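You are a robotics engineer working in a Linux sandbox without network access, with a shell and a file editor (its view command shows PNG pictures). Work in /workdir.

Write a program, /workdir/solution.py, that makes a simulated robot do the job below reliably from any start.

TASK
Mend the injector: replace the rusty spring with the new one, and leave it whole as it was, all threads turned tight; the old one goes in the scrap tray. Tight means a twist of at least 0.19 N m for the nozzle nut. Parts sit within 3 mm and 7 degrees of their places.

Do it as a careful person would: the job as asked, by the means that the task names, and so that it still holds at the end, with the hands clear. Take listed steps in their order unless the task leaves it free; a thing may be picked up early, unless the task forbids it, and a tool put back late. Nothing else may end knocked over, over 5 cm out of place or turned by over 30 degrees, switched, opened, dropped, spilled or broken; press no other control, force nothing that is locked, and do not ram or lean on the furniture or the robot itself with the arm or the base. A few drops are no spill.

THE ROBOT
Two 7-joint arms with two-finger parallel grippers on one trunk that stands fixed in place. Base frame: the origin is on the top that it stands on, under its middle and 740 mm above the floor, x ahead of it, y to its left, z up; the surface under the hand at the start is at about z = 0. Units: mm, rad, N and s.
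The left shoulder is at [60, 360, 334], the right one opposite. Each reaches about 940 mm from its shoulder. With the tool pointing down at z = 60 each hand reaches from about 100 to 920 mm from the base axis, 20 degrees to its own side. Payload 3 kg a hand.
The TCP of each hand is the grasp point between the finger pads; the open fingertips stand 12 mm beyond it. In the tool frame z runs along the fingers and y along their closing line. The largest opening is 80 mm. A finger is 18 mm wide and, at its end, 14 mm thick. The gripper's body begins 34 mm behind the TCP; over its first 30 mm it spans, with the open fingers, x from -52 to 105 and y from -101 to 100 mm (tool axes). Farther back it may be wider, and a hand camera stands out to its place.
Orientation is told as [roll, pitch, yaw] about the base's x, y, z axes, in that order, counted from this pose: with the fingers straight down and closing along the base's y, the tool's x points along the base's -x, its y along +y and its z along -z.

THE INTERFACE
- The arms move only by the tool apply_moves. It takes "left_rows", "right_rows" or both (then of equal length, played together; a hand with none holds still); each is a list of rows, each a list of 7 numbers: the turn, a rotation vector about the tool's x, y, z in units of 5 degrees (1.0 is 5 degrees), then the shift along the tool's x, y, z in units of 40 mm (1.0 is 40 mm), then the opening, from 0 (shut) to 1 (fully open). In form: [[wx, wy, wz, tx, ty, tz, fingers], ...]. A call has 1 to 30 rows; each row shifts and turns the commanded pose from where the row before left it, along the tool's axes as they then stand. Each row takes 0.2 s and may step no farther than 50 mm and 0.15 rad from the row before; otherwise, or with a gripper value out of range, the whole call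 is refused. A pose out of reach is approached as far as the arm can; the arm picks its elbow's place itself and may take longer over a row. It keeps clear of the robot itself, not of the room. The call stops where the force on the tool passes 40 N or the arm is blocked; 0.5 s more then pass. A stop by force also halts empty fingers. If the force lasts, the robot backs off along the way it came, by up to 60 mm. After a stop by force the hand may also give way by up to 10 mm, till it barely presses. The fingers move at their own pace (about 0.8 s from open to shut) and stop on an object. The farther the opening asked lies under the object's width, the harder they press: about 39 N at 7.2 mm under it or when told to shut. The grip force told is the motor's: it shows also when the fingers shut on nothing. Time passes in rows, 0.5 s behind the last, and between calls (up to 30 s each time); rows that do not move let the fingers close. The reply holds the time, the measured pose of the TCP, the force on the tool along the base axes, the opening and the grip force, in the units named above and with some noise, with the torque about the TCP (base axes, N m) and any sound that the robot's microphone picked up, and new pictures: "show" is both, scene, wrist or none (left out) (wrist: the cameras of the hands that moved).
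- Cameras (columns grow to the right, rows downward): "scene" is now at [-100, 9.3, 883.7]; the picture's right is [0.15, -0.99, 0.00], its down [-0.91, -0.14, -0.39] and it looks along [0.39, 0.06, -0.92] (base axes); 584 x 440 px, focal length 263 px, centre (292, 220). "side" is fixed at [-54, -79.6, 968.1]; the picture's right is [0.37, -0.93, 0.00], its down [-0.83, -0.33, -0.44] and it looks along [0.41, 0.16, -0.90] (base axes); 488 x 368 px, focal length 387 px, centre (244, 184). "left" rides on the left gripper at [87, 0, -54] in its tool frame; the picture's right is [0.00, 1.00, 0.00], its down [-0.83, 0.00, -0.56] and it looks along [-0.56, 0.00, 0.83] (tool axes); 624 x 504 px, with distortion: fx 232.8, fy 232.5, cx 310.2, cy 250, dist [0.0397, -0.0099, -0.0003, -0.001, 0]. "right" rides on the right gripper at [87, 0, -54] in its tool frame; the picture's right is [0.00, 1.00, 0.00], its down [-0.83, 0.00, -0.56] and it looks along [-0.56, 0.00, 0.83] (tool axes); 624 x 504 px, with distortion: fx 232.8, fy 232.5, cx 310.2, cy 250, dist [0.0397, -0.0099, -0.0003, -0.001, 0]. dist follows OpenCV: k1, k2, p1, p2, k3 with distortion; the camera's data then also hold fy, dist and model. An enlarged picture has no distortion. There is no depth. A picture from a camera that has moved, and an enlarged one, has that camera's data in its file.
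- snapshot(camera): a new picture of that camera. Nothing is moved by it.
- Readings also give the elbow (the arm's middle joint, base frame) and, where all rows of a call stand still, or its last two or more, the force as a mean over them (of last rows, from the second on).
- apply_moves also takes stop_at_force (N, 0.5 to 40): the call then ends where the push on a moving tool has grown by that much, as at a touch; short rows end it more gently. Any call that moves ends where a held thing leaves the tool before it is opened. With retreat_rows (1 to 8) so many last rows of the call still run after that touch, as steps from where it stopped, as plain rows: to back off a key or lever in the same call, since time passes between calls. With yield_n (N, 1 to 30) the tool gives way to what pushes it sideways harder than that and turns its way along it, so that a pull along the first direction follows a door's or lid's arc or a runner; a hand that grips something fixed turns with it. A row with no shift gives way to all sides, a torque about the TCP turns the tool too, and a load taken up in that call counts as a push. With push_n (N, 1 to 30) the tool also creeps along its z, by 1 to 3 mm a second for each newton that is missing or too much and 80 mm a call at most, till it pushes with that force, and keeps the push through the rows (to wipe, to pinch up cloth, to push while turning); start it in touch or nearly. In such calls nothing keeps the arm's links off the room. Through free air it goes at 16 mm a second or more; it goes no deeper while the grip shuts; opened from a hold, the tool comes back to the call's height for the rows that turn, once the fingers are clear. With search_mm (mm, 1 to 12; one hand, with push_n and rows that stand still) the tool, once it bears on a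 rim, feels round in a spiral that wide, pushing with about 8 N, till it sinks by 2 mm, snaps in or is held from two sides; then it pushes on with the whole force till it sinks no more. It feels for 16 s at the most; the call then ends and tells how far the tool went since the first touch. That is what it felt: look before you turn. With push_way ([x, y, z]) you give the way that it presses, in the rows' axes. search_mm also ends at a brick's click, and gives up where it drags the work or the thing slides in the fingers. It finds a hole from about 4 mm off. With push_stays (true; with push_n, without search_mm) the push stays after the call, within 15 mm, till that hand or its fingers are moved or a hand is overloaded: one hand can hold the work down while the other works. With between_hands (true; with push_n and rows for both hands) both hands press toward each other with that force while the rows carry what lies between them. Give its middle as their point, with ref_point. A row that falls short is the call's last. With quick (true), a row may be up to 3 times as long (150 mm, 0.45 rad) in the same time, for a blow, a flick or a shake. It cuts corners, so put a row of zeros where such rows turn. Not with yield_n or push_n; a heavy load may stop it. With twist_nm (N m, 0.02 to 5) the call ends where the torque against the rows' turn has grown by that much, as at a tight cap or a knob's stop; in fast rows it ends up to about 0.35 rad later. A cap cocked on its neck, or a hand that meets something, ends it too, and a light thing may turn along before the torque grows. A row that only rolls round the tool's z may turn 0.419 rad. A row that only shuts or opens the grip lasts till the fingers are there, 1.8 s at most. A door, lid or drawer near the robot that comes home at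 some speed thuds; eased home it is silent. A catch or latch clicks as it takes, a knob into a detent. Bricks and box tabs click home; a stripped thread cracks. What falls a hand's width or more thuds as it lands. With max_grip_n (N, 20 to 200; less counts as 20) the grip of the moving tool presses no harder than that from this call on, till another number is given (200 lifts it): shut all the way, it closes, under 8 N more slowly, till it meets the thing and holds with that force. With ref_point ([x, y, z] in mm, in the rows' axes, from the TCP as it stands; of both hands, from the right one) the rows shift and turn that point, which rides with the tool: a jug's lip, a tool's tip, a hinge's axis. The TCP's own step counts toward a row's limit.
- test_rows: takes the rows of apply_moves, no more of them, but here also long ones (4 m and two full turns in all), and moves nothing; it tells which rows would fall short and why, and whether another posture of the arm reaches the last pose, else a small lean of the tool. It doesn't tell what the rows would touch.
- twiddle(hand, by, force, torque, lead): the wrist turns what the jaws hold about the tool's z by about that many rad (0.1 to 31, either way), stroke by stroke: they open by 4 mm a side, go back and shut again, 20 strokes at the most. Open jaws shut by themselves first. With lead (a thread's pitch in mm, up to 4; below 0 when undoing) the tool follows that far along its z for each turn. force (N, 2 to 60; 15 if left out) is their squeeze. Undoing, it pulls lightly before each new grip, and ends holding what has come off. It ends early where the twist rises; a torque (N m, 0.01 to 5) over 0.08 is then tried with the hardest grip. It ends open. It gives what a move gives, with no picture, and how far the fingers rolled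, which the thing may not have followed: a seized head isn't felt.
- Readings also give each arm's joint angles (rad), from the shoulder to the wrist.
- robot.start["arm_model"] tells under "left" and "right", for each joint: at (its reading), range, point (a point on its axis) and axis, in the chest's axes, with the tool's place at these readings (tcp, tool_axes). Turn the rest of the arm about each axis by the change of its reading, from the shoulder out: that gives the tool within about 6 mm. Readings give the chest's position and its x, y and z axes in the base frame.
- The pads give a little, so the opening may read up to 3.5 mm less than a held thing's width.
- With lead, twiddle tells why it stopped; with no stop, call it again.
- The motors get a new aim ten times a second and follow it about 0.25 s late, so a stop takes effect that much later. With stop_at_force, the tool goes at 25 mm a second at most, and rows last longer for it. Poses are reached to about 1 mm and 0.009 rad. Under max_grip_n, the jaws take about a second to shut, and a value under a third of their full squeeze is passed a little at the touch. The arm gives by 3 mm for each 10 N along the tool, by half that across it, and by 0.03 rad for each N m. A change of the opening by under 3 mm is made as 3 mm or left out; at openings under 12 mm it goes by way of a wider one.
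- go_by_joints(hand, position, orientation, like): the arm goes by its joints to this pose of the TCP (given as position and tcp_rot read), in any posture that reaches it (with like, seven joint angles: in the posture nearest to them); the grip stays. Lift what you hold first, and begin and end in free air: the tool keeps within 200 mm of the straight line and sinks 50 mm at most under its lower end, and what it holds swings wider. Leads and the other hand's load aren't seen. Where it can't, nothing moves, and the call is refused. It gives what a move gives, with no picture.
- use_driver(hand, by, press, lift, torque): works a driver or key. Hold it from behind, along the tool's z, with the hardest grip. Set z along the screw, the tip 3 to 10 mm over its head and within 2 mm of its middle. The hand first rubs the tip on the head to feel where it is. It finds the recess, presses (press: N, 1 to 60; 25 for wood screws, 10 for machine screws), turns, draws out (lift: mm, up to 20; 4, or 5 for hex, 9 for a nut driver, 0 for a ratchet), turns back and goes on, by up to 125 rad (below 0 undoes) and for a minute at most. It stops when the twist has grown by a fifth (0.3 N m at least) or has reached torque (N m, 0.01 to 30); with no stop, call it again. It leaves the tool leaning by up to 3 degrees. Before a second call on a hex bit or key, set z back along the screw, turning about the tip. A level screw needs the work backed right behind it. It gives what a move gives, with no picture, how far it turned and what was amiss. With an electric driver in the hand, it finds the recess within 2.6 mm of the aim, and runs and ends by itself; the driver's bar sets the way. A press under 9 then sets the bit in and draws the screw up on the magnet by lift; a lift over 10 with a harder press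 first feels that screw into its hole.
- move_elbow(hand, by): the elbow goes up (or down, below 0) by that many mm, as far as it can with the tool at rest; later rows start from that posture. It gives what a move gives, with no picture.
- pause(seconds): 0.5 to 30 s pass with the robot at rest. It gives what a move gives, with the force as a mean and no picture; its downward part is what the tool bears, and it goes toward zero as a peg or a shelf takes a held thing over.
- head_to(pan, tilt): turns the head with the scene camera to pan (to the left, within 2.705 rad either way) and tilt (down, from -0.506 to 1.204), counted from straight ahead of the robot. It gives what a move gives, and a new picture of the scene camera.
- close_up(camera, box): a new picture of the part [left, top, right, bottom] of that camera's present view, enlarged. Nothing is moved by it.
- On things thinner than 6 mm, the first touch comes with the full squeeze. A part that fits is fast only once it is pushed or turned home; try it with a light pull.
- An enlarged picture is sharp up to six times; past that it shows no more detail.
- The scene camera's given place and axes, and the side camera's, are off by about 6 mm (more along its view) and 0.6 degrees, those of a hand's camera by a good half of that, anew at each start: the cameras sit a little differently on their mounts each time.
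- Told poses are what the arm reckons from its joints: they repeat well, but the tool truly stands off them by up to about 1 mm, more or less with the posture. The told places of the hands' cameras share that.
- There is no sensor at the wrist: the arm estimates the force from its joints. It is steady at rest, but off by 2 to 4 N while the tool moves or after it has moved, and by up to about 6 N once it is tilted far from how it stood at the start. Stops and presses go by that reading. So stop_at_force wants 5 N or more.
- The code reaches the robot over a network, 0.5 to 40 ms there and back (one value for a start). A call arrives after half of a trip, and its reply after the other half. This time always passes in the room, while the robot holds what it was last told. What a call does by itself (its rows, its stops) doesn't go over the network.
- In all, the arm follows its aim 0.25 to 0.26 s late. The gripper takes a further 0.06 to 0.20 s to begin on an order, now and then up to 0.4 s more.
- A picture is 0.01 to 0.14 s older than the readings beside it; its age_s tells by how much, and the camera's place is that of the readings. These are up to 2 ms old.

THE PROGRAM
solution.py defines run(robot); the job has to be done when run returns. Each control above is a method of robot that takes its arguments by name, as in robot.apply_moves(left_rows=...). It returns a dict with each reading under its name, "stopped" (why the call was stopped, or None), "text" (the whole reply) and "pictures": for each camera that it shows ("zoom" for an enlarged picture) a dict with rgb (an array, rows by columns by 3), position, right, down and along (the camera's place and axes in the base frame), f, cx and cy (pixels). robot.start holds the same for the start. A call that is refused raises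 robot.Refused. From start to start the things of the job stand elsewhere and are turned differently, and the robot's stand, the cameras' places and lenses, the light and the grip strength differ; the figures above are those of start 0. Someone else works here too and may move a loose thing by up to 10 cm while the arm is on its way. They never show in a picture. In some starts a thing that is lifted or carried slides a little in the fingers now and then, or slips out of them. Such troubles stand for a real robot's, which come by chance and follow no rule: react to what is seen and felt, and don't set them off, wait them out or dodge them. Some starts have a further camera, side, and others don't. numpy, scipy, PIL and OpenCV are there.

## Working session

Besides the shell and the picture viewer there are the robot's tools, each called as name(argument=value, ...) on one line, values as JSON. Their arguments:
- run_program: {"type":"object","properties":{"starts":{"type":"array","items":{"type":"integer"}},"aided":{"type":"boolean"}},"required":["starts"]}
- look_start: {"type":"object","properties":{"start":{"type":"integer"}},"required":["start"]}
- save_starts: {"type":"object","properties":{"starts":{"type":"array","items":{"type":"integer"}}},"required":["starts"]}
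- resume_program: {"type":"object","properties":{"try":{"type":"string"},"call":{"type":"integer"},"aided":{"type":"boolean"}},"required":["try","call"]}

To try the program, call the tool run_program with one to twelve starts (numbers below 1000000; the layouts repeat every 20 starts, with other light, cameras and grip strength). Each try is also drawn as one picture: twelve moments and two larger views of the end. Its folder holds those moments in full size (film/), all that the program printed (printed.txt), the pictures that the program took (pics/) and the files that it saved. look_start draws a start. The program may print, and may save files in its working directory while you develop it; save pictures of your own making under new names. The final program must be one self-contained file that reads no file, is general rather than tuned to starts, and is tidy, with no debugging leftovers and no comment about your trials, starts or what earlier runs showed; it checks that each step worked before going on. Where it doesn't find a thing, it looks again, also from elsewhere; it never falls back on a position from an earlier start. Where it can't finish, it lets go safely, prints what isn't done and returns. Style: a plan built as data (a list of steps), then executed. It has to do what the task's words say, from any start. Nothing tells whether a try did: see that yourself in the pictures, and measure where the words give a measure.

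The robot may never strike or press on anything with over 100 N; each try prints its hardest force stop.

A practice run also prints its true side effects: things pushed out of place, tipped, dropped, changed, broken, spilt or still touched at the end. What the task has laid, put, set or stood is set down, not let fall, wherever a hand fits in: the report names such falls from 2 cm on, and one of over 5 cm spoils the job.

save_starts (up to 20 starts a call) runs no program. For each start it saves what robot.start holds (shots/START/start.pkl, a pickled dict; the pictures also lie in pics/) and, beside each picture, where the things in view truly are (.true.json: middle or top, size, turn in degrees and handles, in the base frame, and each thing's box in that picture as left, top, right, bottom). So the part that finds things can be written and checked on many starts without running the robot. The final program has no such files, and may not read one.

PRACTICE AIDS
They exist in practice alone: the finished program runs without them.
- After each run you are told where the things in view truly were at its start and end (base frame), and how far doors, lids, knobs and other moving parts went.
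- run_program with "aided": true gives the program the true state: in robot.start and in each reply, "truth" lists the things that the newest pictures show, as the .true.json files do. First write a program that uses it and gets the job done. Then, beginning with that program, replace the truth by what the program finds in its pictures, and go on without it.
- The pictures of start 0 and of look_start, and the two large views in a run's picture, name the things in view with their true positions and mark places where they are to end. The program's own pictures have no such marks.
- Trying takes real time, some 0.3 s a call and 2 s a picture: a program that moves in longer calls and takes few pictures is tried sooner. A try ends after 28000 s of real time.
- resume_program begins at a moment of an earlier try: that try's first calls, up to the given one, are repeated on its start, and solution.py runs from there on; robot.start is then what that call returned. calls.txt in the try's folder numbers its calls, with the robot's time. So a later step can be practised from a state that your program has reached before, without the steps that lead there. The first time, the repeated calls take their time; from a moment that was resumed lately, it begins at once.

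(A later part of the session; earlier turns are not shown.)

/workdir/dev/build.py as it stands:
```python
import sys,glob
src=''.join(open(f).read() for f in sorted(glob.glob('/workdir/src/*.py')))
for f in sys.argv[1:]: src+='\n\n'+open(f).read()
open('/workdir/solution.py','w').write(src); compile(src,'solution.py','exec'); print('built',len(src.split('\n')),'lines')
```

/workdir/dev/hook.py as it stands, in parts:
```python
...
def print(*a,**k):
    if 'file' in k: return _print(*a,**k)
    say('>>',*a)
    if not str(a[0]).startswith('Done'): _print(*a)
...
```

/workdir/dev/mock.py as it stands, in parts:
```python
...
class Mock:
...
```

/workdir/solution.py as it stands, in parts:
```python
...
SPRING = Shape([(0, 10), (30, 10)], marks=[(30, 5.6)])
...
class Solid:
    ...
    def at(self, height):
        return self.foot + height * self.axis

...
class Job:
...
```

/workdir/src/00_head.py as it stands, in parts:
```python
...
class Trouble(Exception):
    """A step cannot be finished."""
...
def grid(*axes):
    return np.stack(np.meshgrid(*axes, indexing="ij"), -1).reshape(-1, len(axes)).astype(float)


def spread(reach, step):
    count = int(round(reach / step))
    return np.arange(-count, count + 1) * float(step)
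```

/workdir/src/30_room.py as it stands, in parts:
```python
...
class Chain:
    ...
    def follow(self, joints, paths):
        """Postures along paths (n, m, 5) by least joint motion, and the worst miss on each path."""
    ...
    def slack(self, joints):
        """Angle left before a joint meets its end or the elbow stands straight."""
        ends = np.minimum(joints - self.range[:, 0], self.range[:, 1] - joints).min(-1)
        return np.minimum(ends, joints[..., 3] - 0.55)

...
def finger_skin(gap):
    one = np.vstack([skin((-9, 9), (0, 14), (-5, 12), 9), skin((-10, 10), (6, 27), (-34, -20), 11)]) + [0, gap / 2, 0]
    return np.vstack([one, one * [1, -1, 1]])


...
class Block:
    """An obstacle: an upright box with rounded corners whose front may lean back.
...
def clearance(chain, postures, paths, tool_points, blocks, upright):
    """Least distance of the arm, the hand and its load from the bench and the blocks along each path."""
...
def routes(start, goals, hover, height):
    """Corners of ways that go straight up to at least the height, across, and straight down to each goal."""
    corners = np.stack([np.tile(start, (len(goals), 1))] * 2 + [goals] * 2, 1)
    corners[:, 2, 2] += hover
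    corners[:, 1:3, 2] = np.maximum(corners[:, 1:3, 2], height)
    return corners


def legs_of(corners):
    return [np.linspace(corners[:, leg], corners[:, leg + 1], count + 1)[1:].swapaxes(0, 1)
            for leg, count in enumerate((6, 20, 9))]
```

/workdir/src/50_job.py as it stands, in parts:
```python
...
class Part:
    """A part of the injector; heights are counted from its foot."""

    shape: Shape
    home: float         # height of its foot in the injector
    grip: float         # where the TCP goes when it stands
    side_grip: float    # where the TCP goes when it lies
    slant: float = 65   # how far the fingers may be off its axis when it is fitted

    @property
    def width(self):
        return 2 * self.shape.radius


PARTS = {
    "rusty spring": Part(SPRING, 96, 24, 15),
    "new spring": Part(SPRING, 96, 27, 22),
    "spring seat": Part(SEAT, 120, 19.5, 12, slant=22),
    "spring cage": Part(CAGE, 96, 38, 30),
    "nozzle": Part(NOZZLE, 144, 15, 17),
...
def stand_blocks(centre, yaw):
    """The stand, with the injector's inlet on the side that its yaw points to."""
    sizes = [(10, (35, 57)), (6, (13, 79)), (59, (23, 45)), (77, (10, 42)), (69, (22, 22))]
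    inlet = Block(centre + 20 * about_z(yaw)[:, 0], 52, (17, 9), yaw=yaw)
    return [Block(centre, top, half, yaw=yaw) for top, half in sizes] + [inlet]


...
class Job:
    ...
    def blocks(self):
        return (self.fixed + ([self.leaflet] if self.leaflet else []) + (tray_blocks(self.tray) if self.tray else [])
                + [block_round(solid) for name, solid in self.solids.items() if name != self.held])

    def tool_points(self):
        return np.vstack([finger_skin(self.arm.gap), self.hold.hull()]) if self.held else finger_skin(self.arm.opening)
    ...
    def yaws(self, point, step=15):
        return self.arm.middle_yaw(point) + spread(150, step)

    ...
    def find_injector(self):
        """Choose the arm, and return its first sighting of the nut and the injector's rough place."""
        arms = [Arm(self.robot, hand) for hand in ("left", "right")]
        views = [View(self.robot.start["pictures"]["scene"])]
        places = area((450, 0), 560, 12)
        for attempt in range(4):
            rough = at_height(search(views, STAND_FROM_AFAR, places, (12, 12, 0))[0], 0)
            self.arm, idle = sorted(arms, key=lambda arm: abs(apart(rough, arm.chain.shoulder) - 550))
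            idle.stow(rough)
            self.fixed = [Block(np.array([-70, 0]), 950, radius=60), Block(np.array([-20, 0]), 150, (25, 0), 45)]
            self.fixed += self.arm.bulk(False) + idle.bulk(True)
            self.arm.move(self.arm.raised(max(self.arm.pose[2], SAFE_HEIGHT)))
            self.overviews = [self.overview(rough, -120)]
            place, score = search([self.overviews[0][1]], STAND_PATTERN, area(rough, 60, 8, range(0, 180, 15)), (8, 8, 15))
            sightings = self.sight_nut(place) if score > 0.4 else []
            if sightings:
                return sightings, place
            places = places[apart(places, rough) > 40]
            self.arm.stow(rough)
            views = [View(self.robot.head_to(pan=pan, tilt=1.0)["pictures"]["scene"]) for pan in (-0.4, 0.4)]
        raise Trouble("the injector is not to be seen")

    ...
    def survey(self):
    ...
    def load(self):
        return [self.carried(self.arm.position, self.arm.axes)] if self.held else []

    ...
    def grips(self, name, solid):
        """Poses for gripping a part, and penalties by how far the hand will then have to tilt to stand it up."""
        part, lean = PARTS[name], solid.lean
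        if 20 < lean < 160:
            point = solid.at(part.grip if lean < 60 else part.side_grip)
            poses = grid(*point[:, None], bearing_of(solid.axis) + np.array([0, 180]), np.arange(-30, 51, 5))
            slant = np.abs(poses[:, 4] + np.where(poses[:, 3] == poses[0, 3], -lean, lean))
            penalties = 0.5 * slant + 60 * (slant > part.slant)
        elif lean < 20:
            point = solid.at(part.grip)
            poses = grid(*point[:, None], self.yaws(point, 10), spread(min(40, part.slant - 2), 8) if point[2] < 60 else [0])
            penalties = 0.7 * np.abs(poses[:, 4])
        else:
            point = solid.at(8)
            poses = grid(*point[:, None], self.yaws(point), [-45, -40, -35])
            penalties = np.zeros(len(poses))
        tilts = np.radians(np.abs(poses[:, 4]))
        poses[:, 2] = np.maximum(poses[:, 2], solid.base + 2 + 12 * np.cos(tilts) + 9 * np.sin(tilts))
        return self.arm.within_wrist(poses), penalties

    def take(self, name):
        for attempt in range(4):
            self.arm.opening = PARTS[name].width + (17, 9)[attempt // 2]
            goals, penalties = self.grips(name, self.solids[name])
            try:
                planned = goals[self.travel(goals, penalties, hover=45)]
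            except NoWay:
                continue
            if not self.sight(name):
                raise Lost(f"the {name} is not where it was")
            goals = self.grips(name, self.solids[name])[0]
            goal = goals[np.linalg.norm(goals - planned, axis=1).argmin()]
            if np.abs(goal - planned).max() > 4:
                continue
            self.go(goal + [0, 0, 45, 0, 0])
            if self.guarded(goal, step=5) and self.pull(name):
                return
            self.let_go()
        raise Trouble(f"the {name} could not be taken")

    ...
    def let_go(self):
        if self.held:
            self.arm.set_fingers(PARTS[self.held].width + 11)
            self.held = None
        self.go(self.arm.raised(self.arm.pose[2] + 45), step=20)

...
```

```bash
cd /workdir; python3 - <<'E'
import json,numpy as np
L=json.load(open('dev/layouts.json'))
for k in sorted(L,key=int):
    T=L[k]; c=np.array(T['injector'][:2]); s=np.array(T['new spring'][:2])
    print(k,{a:np.round(b).astype(int).tolist() for a,b in T.items()},'spring rel',(s-c).round(),round(np.linalg.norm(s-c)))
E
ls shots/12 shots/12/pics 2>/dev/null | head -20
```

```text
0 {'injector': [255, 80, -90], 'new spring': [203, 97, -98], 'scrap tray': [311, -98, 152], 'leaflet': [555, 79, -86]} spring rel [-52.  17.] 55
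1 {'injector': [305, 30, -90], 'new spring': [219, 96, -113], 'scrap tray': [214, -103, -9], 'leaflet': [562, 99, -97]} spring rel [-86.  66.] 108
2 {'injector': [595, -130, 90], 'new spring': [766, -77, 95], 'scrap tray': [521, 12, 55], 'leaflet': [309, -225, 93]} spring rel [171.  53.] 179
3 {'injector': [595, -130, 90], 'new spring': [551, -229, 8], 'scrap tray': [661, 150, 121], 'leaflet': [334, -104, 75]} spring rel [-44. -99.] 108
4 {'injector': [595, -130, 90], 'new spring': [644, -13, -103], 'scrap tray': [793, -12, -36], 'leaflet': [395, -164, 75]} spring rel [ 49. 117.] 127
5 {'injector': [305, 130, -90], 'new spring': [346, 55, -109], 'scrap tray': [303, -90, 133], 'leaflet': [601, 149, -90]} spring rel [ 41. -75.] 85
6 {'injector': [305, 30, -90], 'new spring': [336, -70, -74], 'scrap tray': [155, -59, -124], 'leaflet': [519, -20, -97]} spring rel [  31. -100.] 105
7 {'injector': [595, -130, 90], 'new spring': [617, 44, -22], 'scrap tray': [727, -188, 95], 'leaflet': [336, -184, 83]} spring rel [ 22. 174.] 175
8 {'injector': [595, -130, 90], 'new spring': [735, -49, -85], 'scrap tray': [521, 104, 127], 'leaflet': [307, -163, 83]} spring rel [140.  81.] 162
9 {'injector': [695, -230, 90], 'new spring': [651, -204, -119], 'scrap tray': [662, -12, -2], 'leaflet': [458, -315, 89]} spring rel [-44.  26.] 51
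10 {'injector': [305, 130, -90], 'new spring': [261, 40, 51], 'scrap tray': [273, -106, -72], 'leaflet': [558, 157, -101]} spring rel [-44. -90.] 100
11 {'injector': [595, -130, 90], 'new spring': [719, -77, -63], 'scrap tray': [703, -199, 100], 'leaflet': [329, -98, 95]} spring rel [124.  53.] 135
12 {'injector': [205, 230, -90], 'new spring': [157, 228, 114], 'scrap tray': [197, 41, -174], 'leaflet': [493, 278, -95]} spring rel [-48.  -2.] 48
13 {'injector': [595, -130, 90], 'new spring': [517, -97, 137], 'scrap tray': [606, 63, 104], 'leaflet': [346, -140, 84]} spring rel [-78.  33.] 85
14 {'injector': [595, -130, 90], 'new spring': [706, -159, -75], 'scrap tray': [492, 128, 53], 'leaflet': [347, -190, 88]} spring rel [111. -29.] 115
15 {'injector': [305, 30, -90], 'new spring': [291, -100, -122], 'scrap tray': [189, 40, 98], 'leaflet': [567, -26, -95]} spring rel [ -14. -130.] 131
shots/12:
pics
start.pkl

shots/12/pics:
000_left.json
000_left.png
000_left.true.json
000_right.json
000_right.png
000_right.true.json
000_scene.json
000_scene.png
000_scene.true.json
000_side.json
000_side.png
000_side.true.jsonAttributeError: 'NoneType' object has no attribute 'rint'

The above exception was the direct cause of the following exception:

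Traceback (most recent call last):
  File "<stdin>", line 5, in <module>
TypeError: loop of ufunc does not support argument 0 of type NoneType which has no callable rint method
```

```bash
cd /workdir; cat > dev/t_tight.py <<'E'
exec(open('/workdir/dev/mock.py').read().split("if __name__")[0])
n=int(sys.argv[1]); M=Mock(n); J=Job(M); J.survey()
for k in ('nozzle nut','nozzle','spring cage','spring seat','rusty spring'): del J.solids[k]
J.arm.opening=29; goals,pen=J.grips('new spring',J.solids['new spring']); a=J.arm
print(a.hand,a.pose)
ways=routes(a.pose,goals,45,300); q=a.joints
for k,P in enumerate(legs_of(ways)):
    Q,miss=a.chain.follow(q,P); q=Q[:,-1]
B=J.blocks()
R=np.array([clearance(a.chain,Q,P,finger_skin(29),[b],True) for b in B]).T
sl=a.chain.slack(Q).min(1)
for i in np.argsort(-R.min(1))[:14]: print(goals[i].round(),'room',R[i].min().round(1),'by',R[i].argmin(),'slack',sl[i].round(2),'miss',miss[i].round(1),np.sort(R[i])[:3].round(),np.argsort(R[i])[:3])
for i,b in enumerate(B): print(i,b.centre.round(),b.top,b.half,b.radius,round(b.yaw))
E
python3 dev/t_tight.py 12
```

```text
right [205.   230.   205.     1.19   0.  ]
[157. 228.  27. 156.   0.] room -1.3 by 13 slack 0.99 miss 0.0 [-1. -1. -1.] [13 11 12]
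[157. 228.  27. 146.   8.] room -4.3 by 11 slack 1.05 miss 0.0 [-4. -4. -3.] [11  0 13]
[157. 228.  27.  46. -32.] room -5.4 by 6 slack -0.1 miss 0.0 [-5. -5. -4.] [ 6 11 13]
[157. 228.  27.  46. -40.] room -5.6 by 11 slack -0.4 miss 0.0 [-6. -5. -4.] [11 13  8]
[157. 228.  27. 156.   8.] room -5.8 by 0 slack 1.03 miss 0.0 [-6.  1.  2.] [ 0 11 13]
[157. 228.  27. 166.   0.] room -6.4 by 22 slack 0.99 miss 0.0 [-6.  1.  2.] [22 13 11]
[157. 228.  27. 186.  -8.] room -6.5 by 22 slack 1.02 miss 0.0 [-6. -1. -0.] [22 11 13]
[157. 228.  27. 176.  -8.] room -6.5 by 22 slack 1.0 miss 0.0 [-6. -1. -0.] [22 11 13]
[157. 228.  27. 166.  -8.] room -6.5 by 22 slack 0.98 miss 0.0 [-6. -3. -1.] [22 13 11]
[157. 228.  27. 196. -16.] room -6.7 by 13 slack 1.02 miss 0.0 [-7. -6. -5.] [13 22 11]
[157. 228.  27. 146.   0.] room -6.7 by 11 slack 0.99 miss 0.0 [-7. -6. -6.] [11 12 13]
[157. 228.  27. 236.  40.] room -6.8 by 11 slack 0.7 miss 0.0 [-7. -6. -4.] [11 13  8]
[157. 228.  27.  56. -40.] room -6.8 by 11 slack -0.46 miss 0.0 [-7. -6. -1.] [11 13  8]
[157. 228.  27. 196.  -8.] room -7.0 by 6 slack 1.04 miss 0.0 [-7. -6. -3.] [ 6 22 13]
0 [-70   0] 950 (0.0, 0.0) 60 0
1 [-20   0] 150 (25, 0) 45 0
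2 [  20. -360.  334.] 25 (40, 10) 80 0
3 [  60. -360.  334.] 140 (0.0, 0.0) 72 0
4 [  60. -360.  334.] 400 (0.0, 0.0) 130 0
5 [ 20. 360. 334.] 25 (40, 10) 80 0
6 [ 60. 360. 334.] 140 (0.0, 0.0) 72 0
7 [ 60. 360. 334.] 400 (0.0, 0.0) 63 0
8 [ 60. 360. 334.] 900 (0, 70) 65 135
9 [205. 230.   0.] 10 (35, 57) 0.0 0
10 [205. 230.   0.] 6 (13, 79) 0.0 0
11 [205. 230.   0.] 59 (23, 45) 0.0 0
12 [205. 230.   0.] 77 (10, 42) 0.0 0
13 [205. 230.   0.] 69 (22, 22) 0.0 0
14 [225. 230.   0.] 52 (17, 9) 0.0 0
15 [493. 278.   0.] 270 (215, 101) 0.0 -95
16 [197.  41.   0.] 29 (68, 53) 0.0 -174
17 [261.  48.   0.] 29 (5, 55) 0.0 -174
18 [133.  34.   0.] 29 (5, 55) 0.0 -174
19 [192.  90.   0.] 29 (70, 5) 0.0 -174
20 [202.  -8.   0.] 29 (70, 5) 0.0 -174
21 [157. 228.  15.] 30.0 (np.float64(0.0), 0) 10 0
22 [205. 230.  86.] 104.0 (np.float64(0.0), 0) 18 0
```

View /workdir/shots/12/pics/000_scene.png

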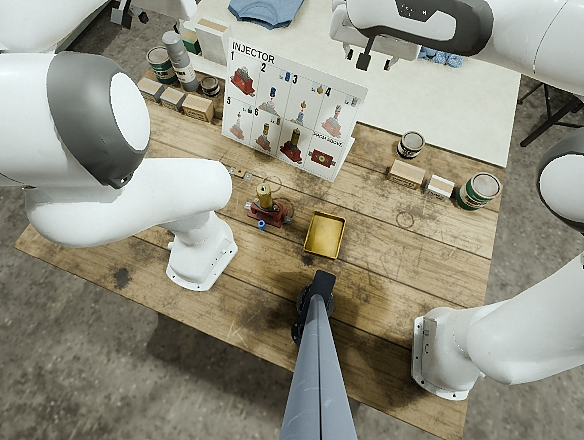

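```bash
cd /workdir; cat >> dev/t_tight.py <<'E'
print()
for i in range(len(goals)):
    if 156<=goals[i,3]<=216 and goals[i,4]>0: print(goals[i,2:].round(),'slack',sl[i].round(2),np.sort(R[i])[:4].round(),np.argsort(R[i])[:4])
E
python3 dev/t_tight.py 12 | tail -36
```

```text
[157. 228.  27. 146.   8.] room -4.3 by 11 slack 1.05 miss 0.0 [-4. -4. -3.] [11  0 13]
[157. 228.  27.  46. -32.] room -5.4 by 6 slack -0.1 miss 0.0 [-5. -5. -4.] [ 6 11 13]
[157. 228.  27.  46. -40.] room -5.6 by 11 slack -0.4 miss 0.0 [-6. -5. -4.] [11 13  8]
[157. 228.  27. 156.   8.] room -5.8 by 0 slack 1.03 miss 0.0 [-6.  1.  2.] [ 0 11 13]
[157. 228.  27. 166.   0.] room -6.4 by 22 slack 0.99 miss 0.0 [-6.  1.  2.] [22 13 11]
[157. 228.  27. 186.  -8.] room -6.5 by 22 slack 1.02 miss 0.0 [-6. -1. -0.] [22 11 13]
[157. 228.  27. 176.  -8.] room -6.5 by 22 slack 1.0 miss 0.0 [-6. -1. -0.] [22 11 13]
[157. 228.  27. 166.  -8.] room -6.5 by 22 slack 0.98 miss 0.0 [-6. -3. -1.] [22 13 11]
[157. 228.  27. 196. -16.] room -6.7 by 13 slack 1.02 miss 0.0 [-7. -6. -5.] [13 22 11]
[157. 228.  27. 146.   0.] room -6.7 by 11 slack 0.99 miss 0.0 [-7. -6. -6.] [11 12 13]
[157. 228.  27. 236.  40.] room -6.8 by 11 slack 0.7 miss 0.0 [-7. -6. -4.] [11 13  8]
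[157. 228.  27.  56. -40.] room -6.8 by 11 slack -0.46 miss 0.0 [-7. -6. -1.] [11 13  8]
[157. 228.  27. 196.  -8.] room -7.0 by 6 slack 1.04 miss 0.0 [-7. -6. -3.] [ 6 22 13]
0 [-70   0] 950 (0.0, 0.0) 60 0
1 [-20   0] 150 (25, 0) 45 0
2 [  20. -360.  334.] 25 (40, 10) 80 0
3 [  60. -360.  334.] 140 (0.0, 0.0) 72 0
4 [  60. -360.  334.] 400 (0.0, 0.0) 130 0
5 [ 20. 360. 334.] 25 (40, 10) 80 0
6 [ 60. 360. 334.] 140 (0.0, 0.0) 72 0
7 [ 60. 360. 334.] 400 (0.0, 0.0) 63 0
8 [ 60. 360. 334.] 900 (0, 70) 65 135
9 [205. 230.   0.] 10 (35, 57) 0.0 0
10 [205. 230.   0.] 6 (13, 79) 0.0 0
11 [205. 230.   0.] 59 (23, 45) 0.0 0
12 [205. 230.   0.] 77 (10, 42) 0.0 0
13 [205. 230.   0.] 69 (22, 22) 0.0 0
14 [225. 230.   0.] 52 (17, 9) 0.0 0
15 [493. 278.   0.] 270 (215, 101) 0.0 -95
16 [197.  41.   0.] 29 (68, 53) 0.0 -174
17 [261.  48.   0.] 29 (5, 55) 0.0 -174
18 [133.  34.   0.] 29 (5, 55) 0.0 -174
19 [192.  90.   0.] 29 (70, 5) 0.0 -174
20 [202.  -8.   0.] 29 (70, 5) 0.0 -174
21 [157. 228.  15.] 30.0 (np.float64(0.0), 0) 10 0
22 [205. 230.  86.] 104.0 (np.float64(0.0), 0) 18 0Traceback (most recent call last):
  File "/workdir/dev/t_tight.py", line 14, in <module>
    print()
    ~~~~~^^
  File "<string>", line 94, in print
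IndexError: tuple index out of range
```

```bash
cd /workdir; sed -i 's/^print()$/print("-")/' dev/t_tight.py; python3 dev/t_tight.py 12 | tail -35
```

```text
19 [192.  90.   0.] 29 (70, 5) 0.0 -174
20 [202.  -8.   0.] 29 (70, 5) 0.0 -174
21 [157. 228.  15.] 30.0 (np.float64(0.0), 0) 10 0
22 [205. 230.  86.] 104.0 (np.float64(0.0), 0) 18 0
-
[ 27. 166.   8.] slack 1.01 [-7. -2.  4.  4.] [ 0 22  8 11]
[ 27. 166.  16.] slack 1.04 [-18. -13.  -9.  -7.] [0 8 7 6]
[ 27. 166.  24.] slack 1.03 [-31. -27. -26. -19.] [8 0 7 6]
[ 27. 166.  32.] slack 1.0 [-52. -40. -36. -30.] [8 7 0 6]
[ 27. 166.  40.] slack 0.96 [-67. -49. -44. -39.] [8 7 0 6]
[ 27. 176.   8.] slack 0.99 [-8. -5. -3. -3.] [ 0  6 22  8]
[ 27. 176.  16.] slack 1.0 [-18. -18. -16. -16.] [0 8 6 7]
[ 27. 176.  24.] slack 1.02 [-32. -26. -26. -26.] [8 0 6 7]
[ 27. 176.  32.] slack 1.03 [-44. -33. -33. -29.] [8 0 6 7]
[ 27. 176.  40.] slack 1.0 [-55. -43. -40. -37.] [8 6 0 7]
[ 27. 186.   8.] slack 0.97 [-12.  -8.  -8.  -5.] [6 8 0 7]
[ 27. 186.  16.] slack 0.97 [-20. -20. -17. -16.] [6 8 0 7]
[ 27. 186.  24.] slack 0.97 [-31. -26. -23. -22.] [8 6 7 0]
[ 27. 186.  32.] slack 0.98 [-41. -31. -26. -25.] [8 6 7 0]
[ 27. 186.  40.] slack 0.99 [-50. -34. -31. -25.] [8 6 0 7]
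[ 27. 196.   8.] slack 0.95 [-18. -13. -10.  -8.] [6 8 7 0]
[ 27. 196.  16.] slack 0.93 [-22. -20. -15. -14.] [6 8 0 7]
[ 27. 196.  24.] slack 0.92 [-27. -23. -16. -14.] [8 6 0 7]
[ 27. 196.  32.] slack 0.92 [-34. -22. -19. -14.] [8 6 0 7]
[ 27. 196.  40.] slack 0.91 [-38. -23. -19. -14.] [8 6 0 7]
[ 27. 206.   8.] slack 0.94 [-15. -14.  -7.  -6.] [6 8 0 7]
[ 27. 206.  16.] slack 0.9 [-19. -15. -12.  -6.] [8 6 0 7]
[ 27. 206.  24.] slack 0.88 [-24. -15. -12.  -6.] [8 6 0 7]
[ 27. 206.  32.] slack 0.86 [-28. -15.  -8.  -6.] [8 6 0 7]
[ 27. 206.  40.] slack 0.85 [-31. -15.  -6.  -2.] [8 6 7 0]
[ 27. 216.   8.] slack 0.92 [-12. -12.  -6.  -5.] [ 6  8  0 11]
[ 27. 216.  16.] slack 0.87 [-14. -12.  -9.  -3.] [8 6 0 7]
[ 27. 216.  24.] slack 0.84 [-16. -12.  -6.  -3.] [8 6 0 7]
[ 27. 216.  32.] slack 0.82 [-16. -12.  -3.  -3.] [ 8  6  7 11]
[ 27. 216.  40.] slack 0.8 [-17. -12.  -3.  -3.] [ 8  6 11  7]
```

```bash
cd /workdir; python3 - <<'E'
def sub(f,a,b):
    s=open(f).read(); assert a in s,(f,a); open(f,'w').write(s.replace(a,b))
sub('src/50_job.py',"""    return [Block(centre, top, half, yaw=yaw) for top, half in sizes] + [inlet]
""","""    body = [Block(centre, top, radius=radius, work=True) for top, radius in ((84, 18), (96, 15), (104, 5))]
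    return [Block(centre, top, half, yaw=yaw) for top, half in sizes] + [inlet] + body
""")
sub('src/50_job.py',"for name, solid in self.solids.items() if name != self.held])\n\n    def tool_points","for name, solid in self.solids.items() if name not in (self.held, \"body\")])\n\n    def tool_points")
sub('src/50_job.py',"""            point = solid.at(part.grip)
            poses = grid(*point[:, None], self.yaws(point, 10), spread(min(40, part.slant - 2), 8) if point[2] < 60 else [0])
            penalties = 0.7 * np.abs(poses[:, 4])
""","""            point = solid.at(part.grip)
            low = solid.base < 40
            poses = grid(*point[:2, None], point[2] + np.array([0, 7][:1 + low * (part.shape is SPRING)]), self.yaws(point, 10),
                         spread(min(32, part.slant - 2) * low, 8))
            penalties = 0.7 * np.abs(poses[:, 4]) + 1.5 * (poses[:, 2] - point[2])
""")
E
sed -i '/^print("-")/,$d' dev/t_tight.py; for n in 12 9; do python3 dev/t_tight.py $n | head -9; done
```

```text
right [205.   230.   205.     1.19   0.  ]
[157. 228.  34. 176.   0.] room 4.4 by 13 slack 0.99 miss 0.0 [4. 6. 9.] [13  0 11]
[157. 228.  27. 176.   0.] room 2.5 by 11 slack 0.99 miss 0.0 [2. 4. 5.] [11 13 16]
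[157. 228.  34. 166.   0.] room 1.2 by 13 slack 0.99 miss 0.0 [1. 5. 5.] [13 11  0]
[157. 228.  27. 166.   0.] room 1.2 by 13 slack 0.99 miss 0.0 [1. 2. 5.] [13 11 17]
[157. 228.  34. 176.  -8.] room -0.1 by 13 slack 1.0 miss 0.0 [-0.  2.  6.] [13 16 15]
[157. 228.  34. 186.  -8.] room -0.3 by 13 slack 1.02 miss 0.0 [-0.  2.  5.] [13 16  6]
[157. 228.  34. 156.   0.] room -1.2 by 11 slack 0.99 miss 0.0 [-1. -1. -1.] [11 13 12]
[157. 228.  27. 156.   0.] room -1.3 by 13 slack 0.99 miss 0.0 [-1. -1. -1.] [13 11 12]
right [ 695.   -230.    205.    -63.45    0.  ]
[ 651. -204.   34.  160.    0.] room 3.6 by 14 slack 1.05 miss 0.0 [4. 5. 5.] [14 11 13]
[ 651. -204.   27.  160.    0.] room 2.0 by 11 slack 1.03 miss 0.0 [2. 4. 5.] [11 14 16]
[ 651. -204.   34.  170.    0.] room 1.3 by 14 slack 1.02 miss 0.0 [1. 3. 8.] [14 13 11]
[ 651. -204.   34.  150.    0.] room 1.1 by 11 slack 1.05 miss 0.0 [1. 1. 5.] [11 13 12]
[ 651. -204.   27.  150.    0.] room 1.1 by 11 slack 1.03 miss 0.0 [1. 1. 5.] [11 13 12]
[ 651. -204.   34.  160.   -8.] room 0.8 by 13 slack 1.01 miss 0.0 [1. 1. 2.] [13 11 12]
[ 651. -204.   27.  170.    0.] room 0.8 by 14 slack 1.02 miss 0.0 [1. 2. 3.] [14 11 13]
[ 651. -204.   27.  160.   -8.] room -1.1 by 11 slack 0.99 miss 0.0 [-1.  1.  1.] [11 13 14]
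```

```bash
cd /workdir; python3 - <<'E'
def sub(f,a,b):
    s=open(f).read(); assert a in s,(f,a); open(f,'w').write(s.replace(a,b))
f='src/50_job.py'
sub(f,"""            point = solid.at(part.grip)
            low = solid.base < 40
            poses = grid(*point[:2, None], point[2] + np.array([0, 7][:1 + low * (part.shape is SPRING)]), self.yaws(point, 10),
                         spread(min(32, part.slant - 2) * low, 8))
            penalties = 0.7 * np.abs(poses[:, 4]) + 1.5 * (poses[:, 2] - point[2])
""","""            point = solid.at(part.grip)
            tilts = spread(min(32, part.slant - 2), 8) if point[2] < 60 else [0]
            poses = grid(*point[:2, None], point[2] + np.unique([0, part.spare]), self.yaws(point, 7.5), tilts)
            penalties = 0.7 * np.abs(poses[:, 4]) + 1.5 * (poses[:, 2] - point[2])
""")
sub(f,"""    slant: float = 65   # how far""","""    spare: float = 0    # how much higher it may be gripped where room is short
    slant: float = 65   # how far""")
sub(f,"Part(SPRING, 96, 27, 22)","Part(SPRING, 96, 27, 22, spare=8)")
sub(f,"""        for attempt in range(4):
            self.arm.opening = PARTS[name].width + (17, 9)[attempt // 2]
            goals, penalties = self.grips(name, self.solids[name])
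            try:""","""        failed = []
        for attempt in range(5):
            self.arm.opening = PARTS[name].width + (17 if attempt < 2 else 10)
            goals, penalties = self.grips(name, self.solids[name])
            for goal in failed:
                penalties += 60 * (np.linalg.norm(goals - goal, axis=1) < 10)
            try:""")
sub(f,"""            self.let_go()
        raise Trouble(f"the {name} could not be taken")""","""            failed.append(goal)
            self.let_go()
        raise Trouble(f"the {name} could not be taken")""")
E
(python3 dev/mock.py 9 18 13 2>&1 | cut -c1-200 > /tmp/a.txt &) ; python3 dev/mock.py 12 0 4 2>&1 | cut -c1-200; sleep 20; cat /tmp/a.txt
```

```text
start 12
   take None [157. 228.  27. 178.   0.] z [103. 103.] room [48, 11, 4] slack [1.] cost 78.0
   sim 621 calls 186 elbow 1 cpu 157 q3,q5 max [0.72 0.62]
start 0
   sim 613 calls 185 elbow 0 cpu 104 q3,q5 max [0.47 1.02]
start 4
   sim 608 calls 185 elbow 0 cpu 54 q3,q5 max [0.56 0.33]
start 9
   take None [ 651. -204.   35.  165.    0.] z [143. 143.] room [67, 71, 3] slack [0.96] cost 89.0
   sim 621 calls 187 elbow 1 cpu 109 q3,q5 max [0.69 0.65]
start 18
 in <module>
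    try: run(M)
         ~~~^^^
  File "/workdir/src/50_job.py", line 565, in run
    action(job, *arguments)
    ~~~~~~^^^^^^^^^^^^^^^^^
  File "/workdir/src/50_job.py", line 179, in survey
    self.find_leaflet(views, centre)
    ~~~~~~~~~~~~~~~~~^^^^^^^^^^^^^^^
  File "/workdir/src/50_job.py", line 165, in find_leaflet
    edge = self.find("leaflet", views, LEAFLET_PATTERN, places[facing], (14, 14, 6), 0.35)
  File "/workdir/src/50_job.py", line 152, in find
    place, score = search(views, pattern, places, steps)
                   ~~~~~~^^^^^^^^^^^^^^^^^^^^^^^^^^^^^^^
  File "/workdir/dev/mock.py", line 69, in search
    if pattern is LEAFLET_PATTERN: l=T['leaflet']; return np.array([*(np.array(l[:2])-96.5*about_z(l[2])[:2,1]),l[2]]),.8
                                                                               ~^^^^
TypeError: 'NoneType' object is not subscriptable

   sim 13 calls 14 elbow 0 cpu 2 q3,q5 max [0.38 0.04]
start 13
   sim 606 calls 185 elbow 0 cpu 119 q3,q5 max [0.64 0.4 ]
```

```bash
cd /workdir; python3 dev/build.py dev/hook.py
```

```text
built 1518 lines
```

run_program(starts=[0,1,4,5,9,12,13,18], aided=true)

```text
start 0: the program ran to its end; ended at 660 s after 204 calls; force stops 0; side effects: none; picture: runs/020_start0/film.png
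truly, at the start (base frame, mm): new spring middle [203.0, 97.0, 15.0], turned -98.0 degrees; nozzle nut middle [255.0, 80.0, 126.0], turned -90.0 degrees; scrap tray top [311.0, -98.0, 4.0], turned 152.0 degrees; leaflet middle [555.0, 79.0, 133.0], turned -86.0 degrees; carton middle [521.0, 456.0, 28.0], turned -88.0 degrees; carton middle [532.0, -281.0, 23.0], turned -93.0 degrees; grease tin middle [640.0, -268.0, 30.0], turned -89.0 degrees; cleaner spray can middle [623.0, 555.0, 100.0], turned -94.0 degrees; lapping tin middle [628.0, 467.0, 23.0], turned -91.0 degrees; scrap tray middle [311.0, -98.0, 14.0], turned 152.0 degrees; carton middle [525.0, 559.0, 23.0], turned -95.0 degrees; carton middle [525.0, -390.0, 20.0], turned -95.0 degrees
truly, at the end (base frame, mm): new spring middle [255.0, 80.0, 111.0], turned -136.0 degrees; nozzle middle [256.0, 80.0, 164.0], turned 68.0 degrees; nozzle nut middle [255.0, 80.0, 126.0], turned 117.0 degrees; rusty spring middle [305.0, -99.0, 19.0], turned -148.0 degrees; scrap tray top [311.0, -98.0, 4.0], turned 152.0 degrees; scrap tray middle [311.0, -98.0, 14.0], turned 152.0 degrees; leaflet middle [555.0, 79.0, 133.0], turned -86.0 degrees
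real 687 cpu 87

start 1: the program ran to its end; ended at 707 s after 217 calls; force stops 0; side effects: none; picture: runs/020_start1/film.png
truly, at the start (base frame, mm): new spring middle [219.0, 96.0, 15.0], turned -113.0 degrees; nozzle nut middle [305.0, 30.0, 126.0], turned -90.0 degrees; scrap tray top [214.0, -103.0, 4.0], turned -9.0 degrees; leaflet middle [562.0, 99.0, 133.0], turned -97.0 degrees; grease tin middle [690.0, -317.0, 30.0], turned -89.0 degrees; carton middle [571.0, 406.0, 28.0], turned -88.0 degrees; carton middle [582.0, -331.0, 23.0], turned -93.0 degrees; cleaner spray can middle [673.0, 505.0, 100.0], turned -94.0 degrees; lapping tin middle [678.0, 417.0, 23.0], turned -91.0 degrees; carton middle [575.0, -440.0, 20.0], turned -95.0 degrees; carton middle [575.0, 510.0, 23.0], turned -95.0 degrees
truly, at the end (base frame, mm): new spring middle [305.0, 29.0, 111.0], turned -22.0 degrees; nozzle middle [305.0, 30.0, 164.0], turned -75.0 degrees; nozzle nut middle [305.0, 30.0, 126.0], turned 63.0 degrees; rusty spring middle [211.0, -103.0, 19.0], turned -125.0 degrees; scrap tray top [214.0, -103.0, 4.0], turned -9.0 degrees; leaflet middle [562.0, 99.0, 133.0], turned -97.0 degrees; scrap tray middle [214.0, -103.0, 14.0], turned -9.0 degrees
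real 719 cpu 108

start 4: the program ran to its end; ended at 247 s after 81 calls; force stops 0; side effects: none; picture: runs/020_start4/film.png
truly, at the start (base frame, mm): new spring middle [644.0, -13.0, 15.0], turned -103.0 degrees; nozzle middle [595.0, -130.0, 164.0], turned 90.0 degrees; nozzle nut middle [595.0, -130.0, 126.0], turned 90.0 degrees; scrap tray top [793.0, -12.0, 4.0], turned -36.0 degrees; leaflet middle [395.0, -164.0, 133.0], turned 75.0 degrees; scrap tray middle [793.0, -12.0, 14.0], turned -36.0 degrees
truly, at the end (base frame, mm): new spring middle [644.0, -13.0, 15.0], turned -103.0 degrees; nozzle middle [595.0, -130.0, 164.0], turned 86.0 degrees; nozzle nut middle [595.0, -130.0, 132.0], turned 166.0 degrees; scrap tray top [793.0, -12.0, 4.0], turned -36.0 degrees; leaflet middle [395.0, -164.0, 133.0], turned 75.0 degrees; scrap tray middle [793.0, -12.0, 14.0], turned -36.0 degrees
Stopped: the nozzle nut could not be taken. Not done: stand the nozzle nut on the bench; put the nozzle on the bench; put the spring cage on the bench; rest the spring seat on the nut; put the rusty spring in the scrap tray; fit the new spring; fit the spring seat; fit the spring cage; fit the nozzle; set the nozzle nut on its thread; screw the nozzle nut tight; take the hand clear.
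real 204 cpu 14

start 5: the program ran to its end; ended at 857 s after 273 calls; force stops 0; side effects: none; picture: runs/020_start5/film.png
truly, at the start (base frame, mm): new spring middle [346.0, 55.0, 15.0], turned -109.0 degrees; nozzle middle [305.0, 130.0, 164.0], turned -90.0 degrees; nozzle nut middle [305.0, 130.0, 126.0], turned -90.0 degrees; scrap tray top [303.0, -90.0, 4.0], turned 133.0 degrees; carton middle [571.0, 506.0, 28.0], turned -88.0 degrees; leaflet middle [601.0, 149.0, 133.0], turned -90.0 degrees; carton middle [582.0, -231.0, 23.0], turned -93.0 degrees; cleaner spray can middle [673.0, 605.0, 100.0], turned -94.0 degrees; grease tin middle [690.0, -217.0, 30.0], turned -89.0 degrees; carton middle [575.0, 610.0, 23.0], turned -95.0 degrees; lapping tin middle [678.0, 517.0, 23.0], turned -91.0 degrees; scrap tray middle [303.0, -90.0, 14.0], turned 133.0 degrees; carton middle [575.0, -340.0, 20.0], turned -95.0 degrees
truly, at the end (base frame, mm): new spring middle [306.0, 130.0, 111.0], turned 36.0 degrees; nozzle middle [306.0, 130.0, 164.0], turned 129.0 degrees; nozzle nut middle [305.0, 130.0, 126.0], turned 146.0 degrees; rusty spring middle [302.0, -89.0, 19.0], turned -159.0 degrees; scrap tray top [303.0, -90.0, 4.0], turned 133.0 degrees; leaflet middle [601.0, 149.0, 133.0], turned -90.0 degrees; scrap tray middle [303.0, -90.0, 14.0], turned 133.0 degrees
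real 884 cpu 155

start 9: the program ran to its end; ended at 479 s after 146 calls; force stops 0; side effects: none; picture: runs/020_start9/film.png
truly, at the start (base frame, mm): new spring middle [651.0, -204.0, 15.0], turned -119.0 degrees; nozzle middle [695.0, -230.0, 164.0], turned 90.0 degrees; nozzle nut middle [695.0, -230.0, 126.0], turned 90.0 degrees; scrap tray top [662.0, -12.0, 4.0], turned -2.0 degrees; leaflet middle [458.0, -315.0, 133.0], turned 89.0 degrees; carton middle [429.0, -606.0, 28.0], turned 92.0 degrees; carton middle [418.0, 131.0, 23.0], turned 87.0 degrees; grease tin middle [310.0, 117.0, 30.0], turned 91.0 degrees; lapping tin middle [322.0, -617.0, 23.0], turned 89.0 degrees; cleaner spray can middle [327.0, -705.0, 100.0], turned 86.0 degrees
truly, at the end (base frame, mm): new spring middle [651.0, -204.0, 15.0], turned -119.0 degrees; spring cage middle [778.0, -116.0, 24.0], turned 82.0 degrees; nozzle middle [678.0, -427.0, 20.0], turned 69.0 degrees; nozzle nut middle [788.0, -347.0, 41.0], turned -111.0 degrees; rusty spring middle [664.0, -16.0, 19.0], turned 60.0 degrees; scrap tray top [662.0, -12.0, 4.0], turned -2.0 degrees; scrap tray middle [662.0, -12.0, 14.0], turned -2.0 degrees; leaflet middle [458.0, -315.0, 133.0], turned 89.0 degrees
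Stopped: the new spring is not to be seen. Not done: fit the new spring; fit the spring seat; fit the spring cage; fit the nozzle; set the nozzle nut on its thread; screw the nozzle nut tight; take the hand clear.
real 556 cpu 105

start 12: the program ran to its end; ended at 386 s after 110 calls; force stops 0; side effects: none; picture: runs/020_start12/film.png
truly, at the start (base frame, mm): new spring middle [157.0, 228.0, 15.0], turned 114.0 degrees; nozzle nut middle [205.0, 230.0, 126.0], turned -90.0 degrees; scrap tray top [197.0, 41.0, 4.0], turned -174.0 degrees; leaflet middle [493.0, 278.0, 133.0], turned -95.0 degrees; grease tin middle [590.0, -117.0, 30.0], turned -89.0 degrees; cleaner spray can middle [573.0, 705.0, 100.0], turned -94.0 degrees; carton middle [471.0, 606.0, 28.0], turned -88.0 degrees; carton middle [482.0, -131.0, 23.0], turned -93.0 degrees; carton middle [475.0, 710.0, 23.0], turned -95.0 degrees; lapping tin middle [578.0, 617.0, 23.0], turned -91.0 degrees
truly, at the end (base frame, mm): new spring middle [157.0, 228.0, 15.0], turned 114.0 degrees; spring seat middle [330.0, 172.0, 90.0], turned -103.0 degrees; spring cage middle [329.0, 303.0, 24.0], turned -38.0 degrees; nozzle middle [276.0, -32.0, 20.0], turned 147.0 degrees; nozzle nut middle [329.0, 173.0, 41.0], turned 71.0 degrees; rusty spring middle [197.0, 43.0, 19.0], turned -107.0 degrees; scrap tray top [197.0, 41.0, 4.0], turned -174.0 degrees; scrap tray middle [197.0, 41.0, 14.0], turned -174.0 degrees
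Stopped: the new spring could not be taken. Not done: fit the new spring; fit the spring seat; fit the spring cage; fit the nozzle; set the nozzle nut on its thread; screw the nozzle nut tight; take the hand clear.
real 634 cpu 219

start 13: the program ran to its end; ended at 597 s after 188 calls; force stops 0; side effects: none; picture: runs/020_start13/film.png
truly, at the start (base frame, mm): new spring middle [517.0, -97.0, 15.0], turned 137.0 degrees; nozzle middle [595.0, -130.0, 164.0], turned 90.0 degrees; nozzle nut middle [595.0, -130.0, 126.0], turned 90.0 degrees; scrap tray top [606.0, 63.0, 4.0], turned 104.0 degrees; scrap tray middle [606.0, 63.0, 14.0], turned 104.0 degrees; leaflet middle [346.0, -140.0, 133.0], turned 84.0 degrees
truly, at the end (base frame, mm): new spring middle [596.0, -130.0, 111.0], turned 33.0 degrees; nozzle middle [596.0, -130.0, 164.0], turned 82.0 degrees; nozzle nut middle [595.0, -130.0, 126.0], turned 59.0 degrees; rusty spring middle [607.0, 59.0, 19.0], turned 27.0 degrees; scrap tray top [606.0, 63.0, 4.0], turned 104.0 degrees; leaflet middle [346.0, -140.0, 133.0], turned 84.0 degrees; scrap tray middle [606.0, 63.0, 14.0], turned 104.0 degrees
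real 606 cpu 83

start 18: the program ran to its end; ended at 627 s after 214 calls; force stops 0; side effects: none; picture: runs/020_start18/film.png
truly, at the start (base frame, mm): new spring middle [537.0, -152.0, 15.0], turned -139.0 degrees; nozzle middle [595.0, -130.0, 164.0], turned 90.0 degrees; nozzle nut middle [595.0, -130.0, 126.0], turned 90.0 degrees; scrap tray top [557.0, 132.0, 4.0], turned 115.0 degrees; scrap tray middle [557.0, 132.0, 14.0], turned 115.0 degrees
truly, at the end (base frame, mm): new spring middle [596.0, -130.0, 111.0], turned 145.0 degrees; spring seat middle [596.0, -130.0, 135.0], turned 97.0 degrees; spring cage middle [596.0, -129.0, 120.0], turned 127.0 degrees; nozzle middle [640.0, -2.0, 10.0], turned 61.0 degrees; nozzle nut middle [680.0, -267.0, 41.0], turned -51.0 degrees; rusty spring middle [559.0, 129.0, 19.0], turned 35.0 degrees; scrap tray top [556.0, 134.0, 4.0], turned 115.0 degrees; scrap tray middle [556.0, 134.0, 14.0], turned 115.0 degrees; leaflet middle [326.0, -140.0, 133.0], turned 90.0 degrees
Stopped: the nozzle could not be taken. Not done: fit the nozzle; set the nozzle nut on its thread; screw the nozzle nut tight; take the hand clear.
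real 684 cpu 145
```

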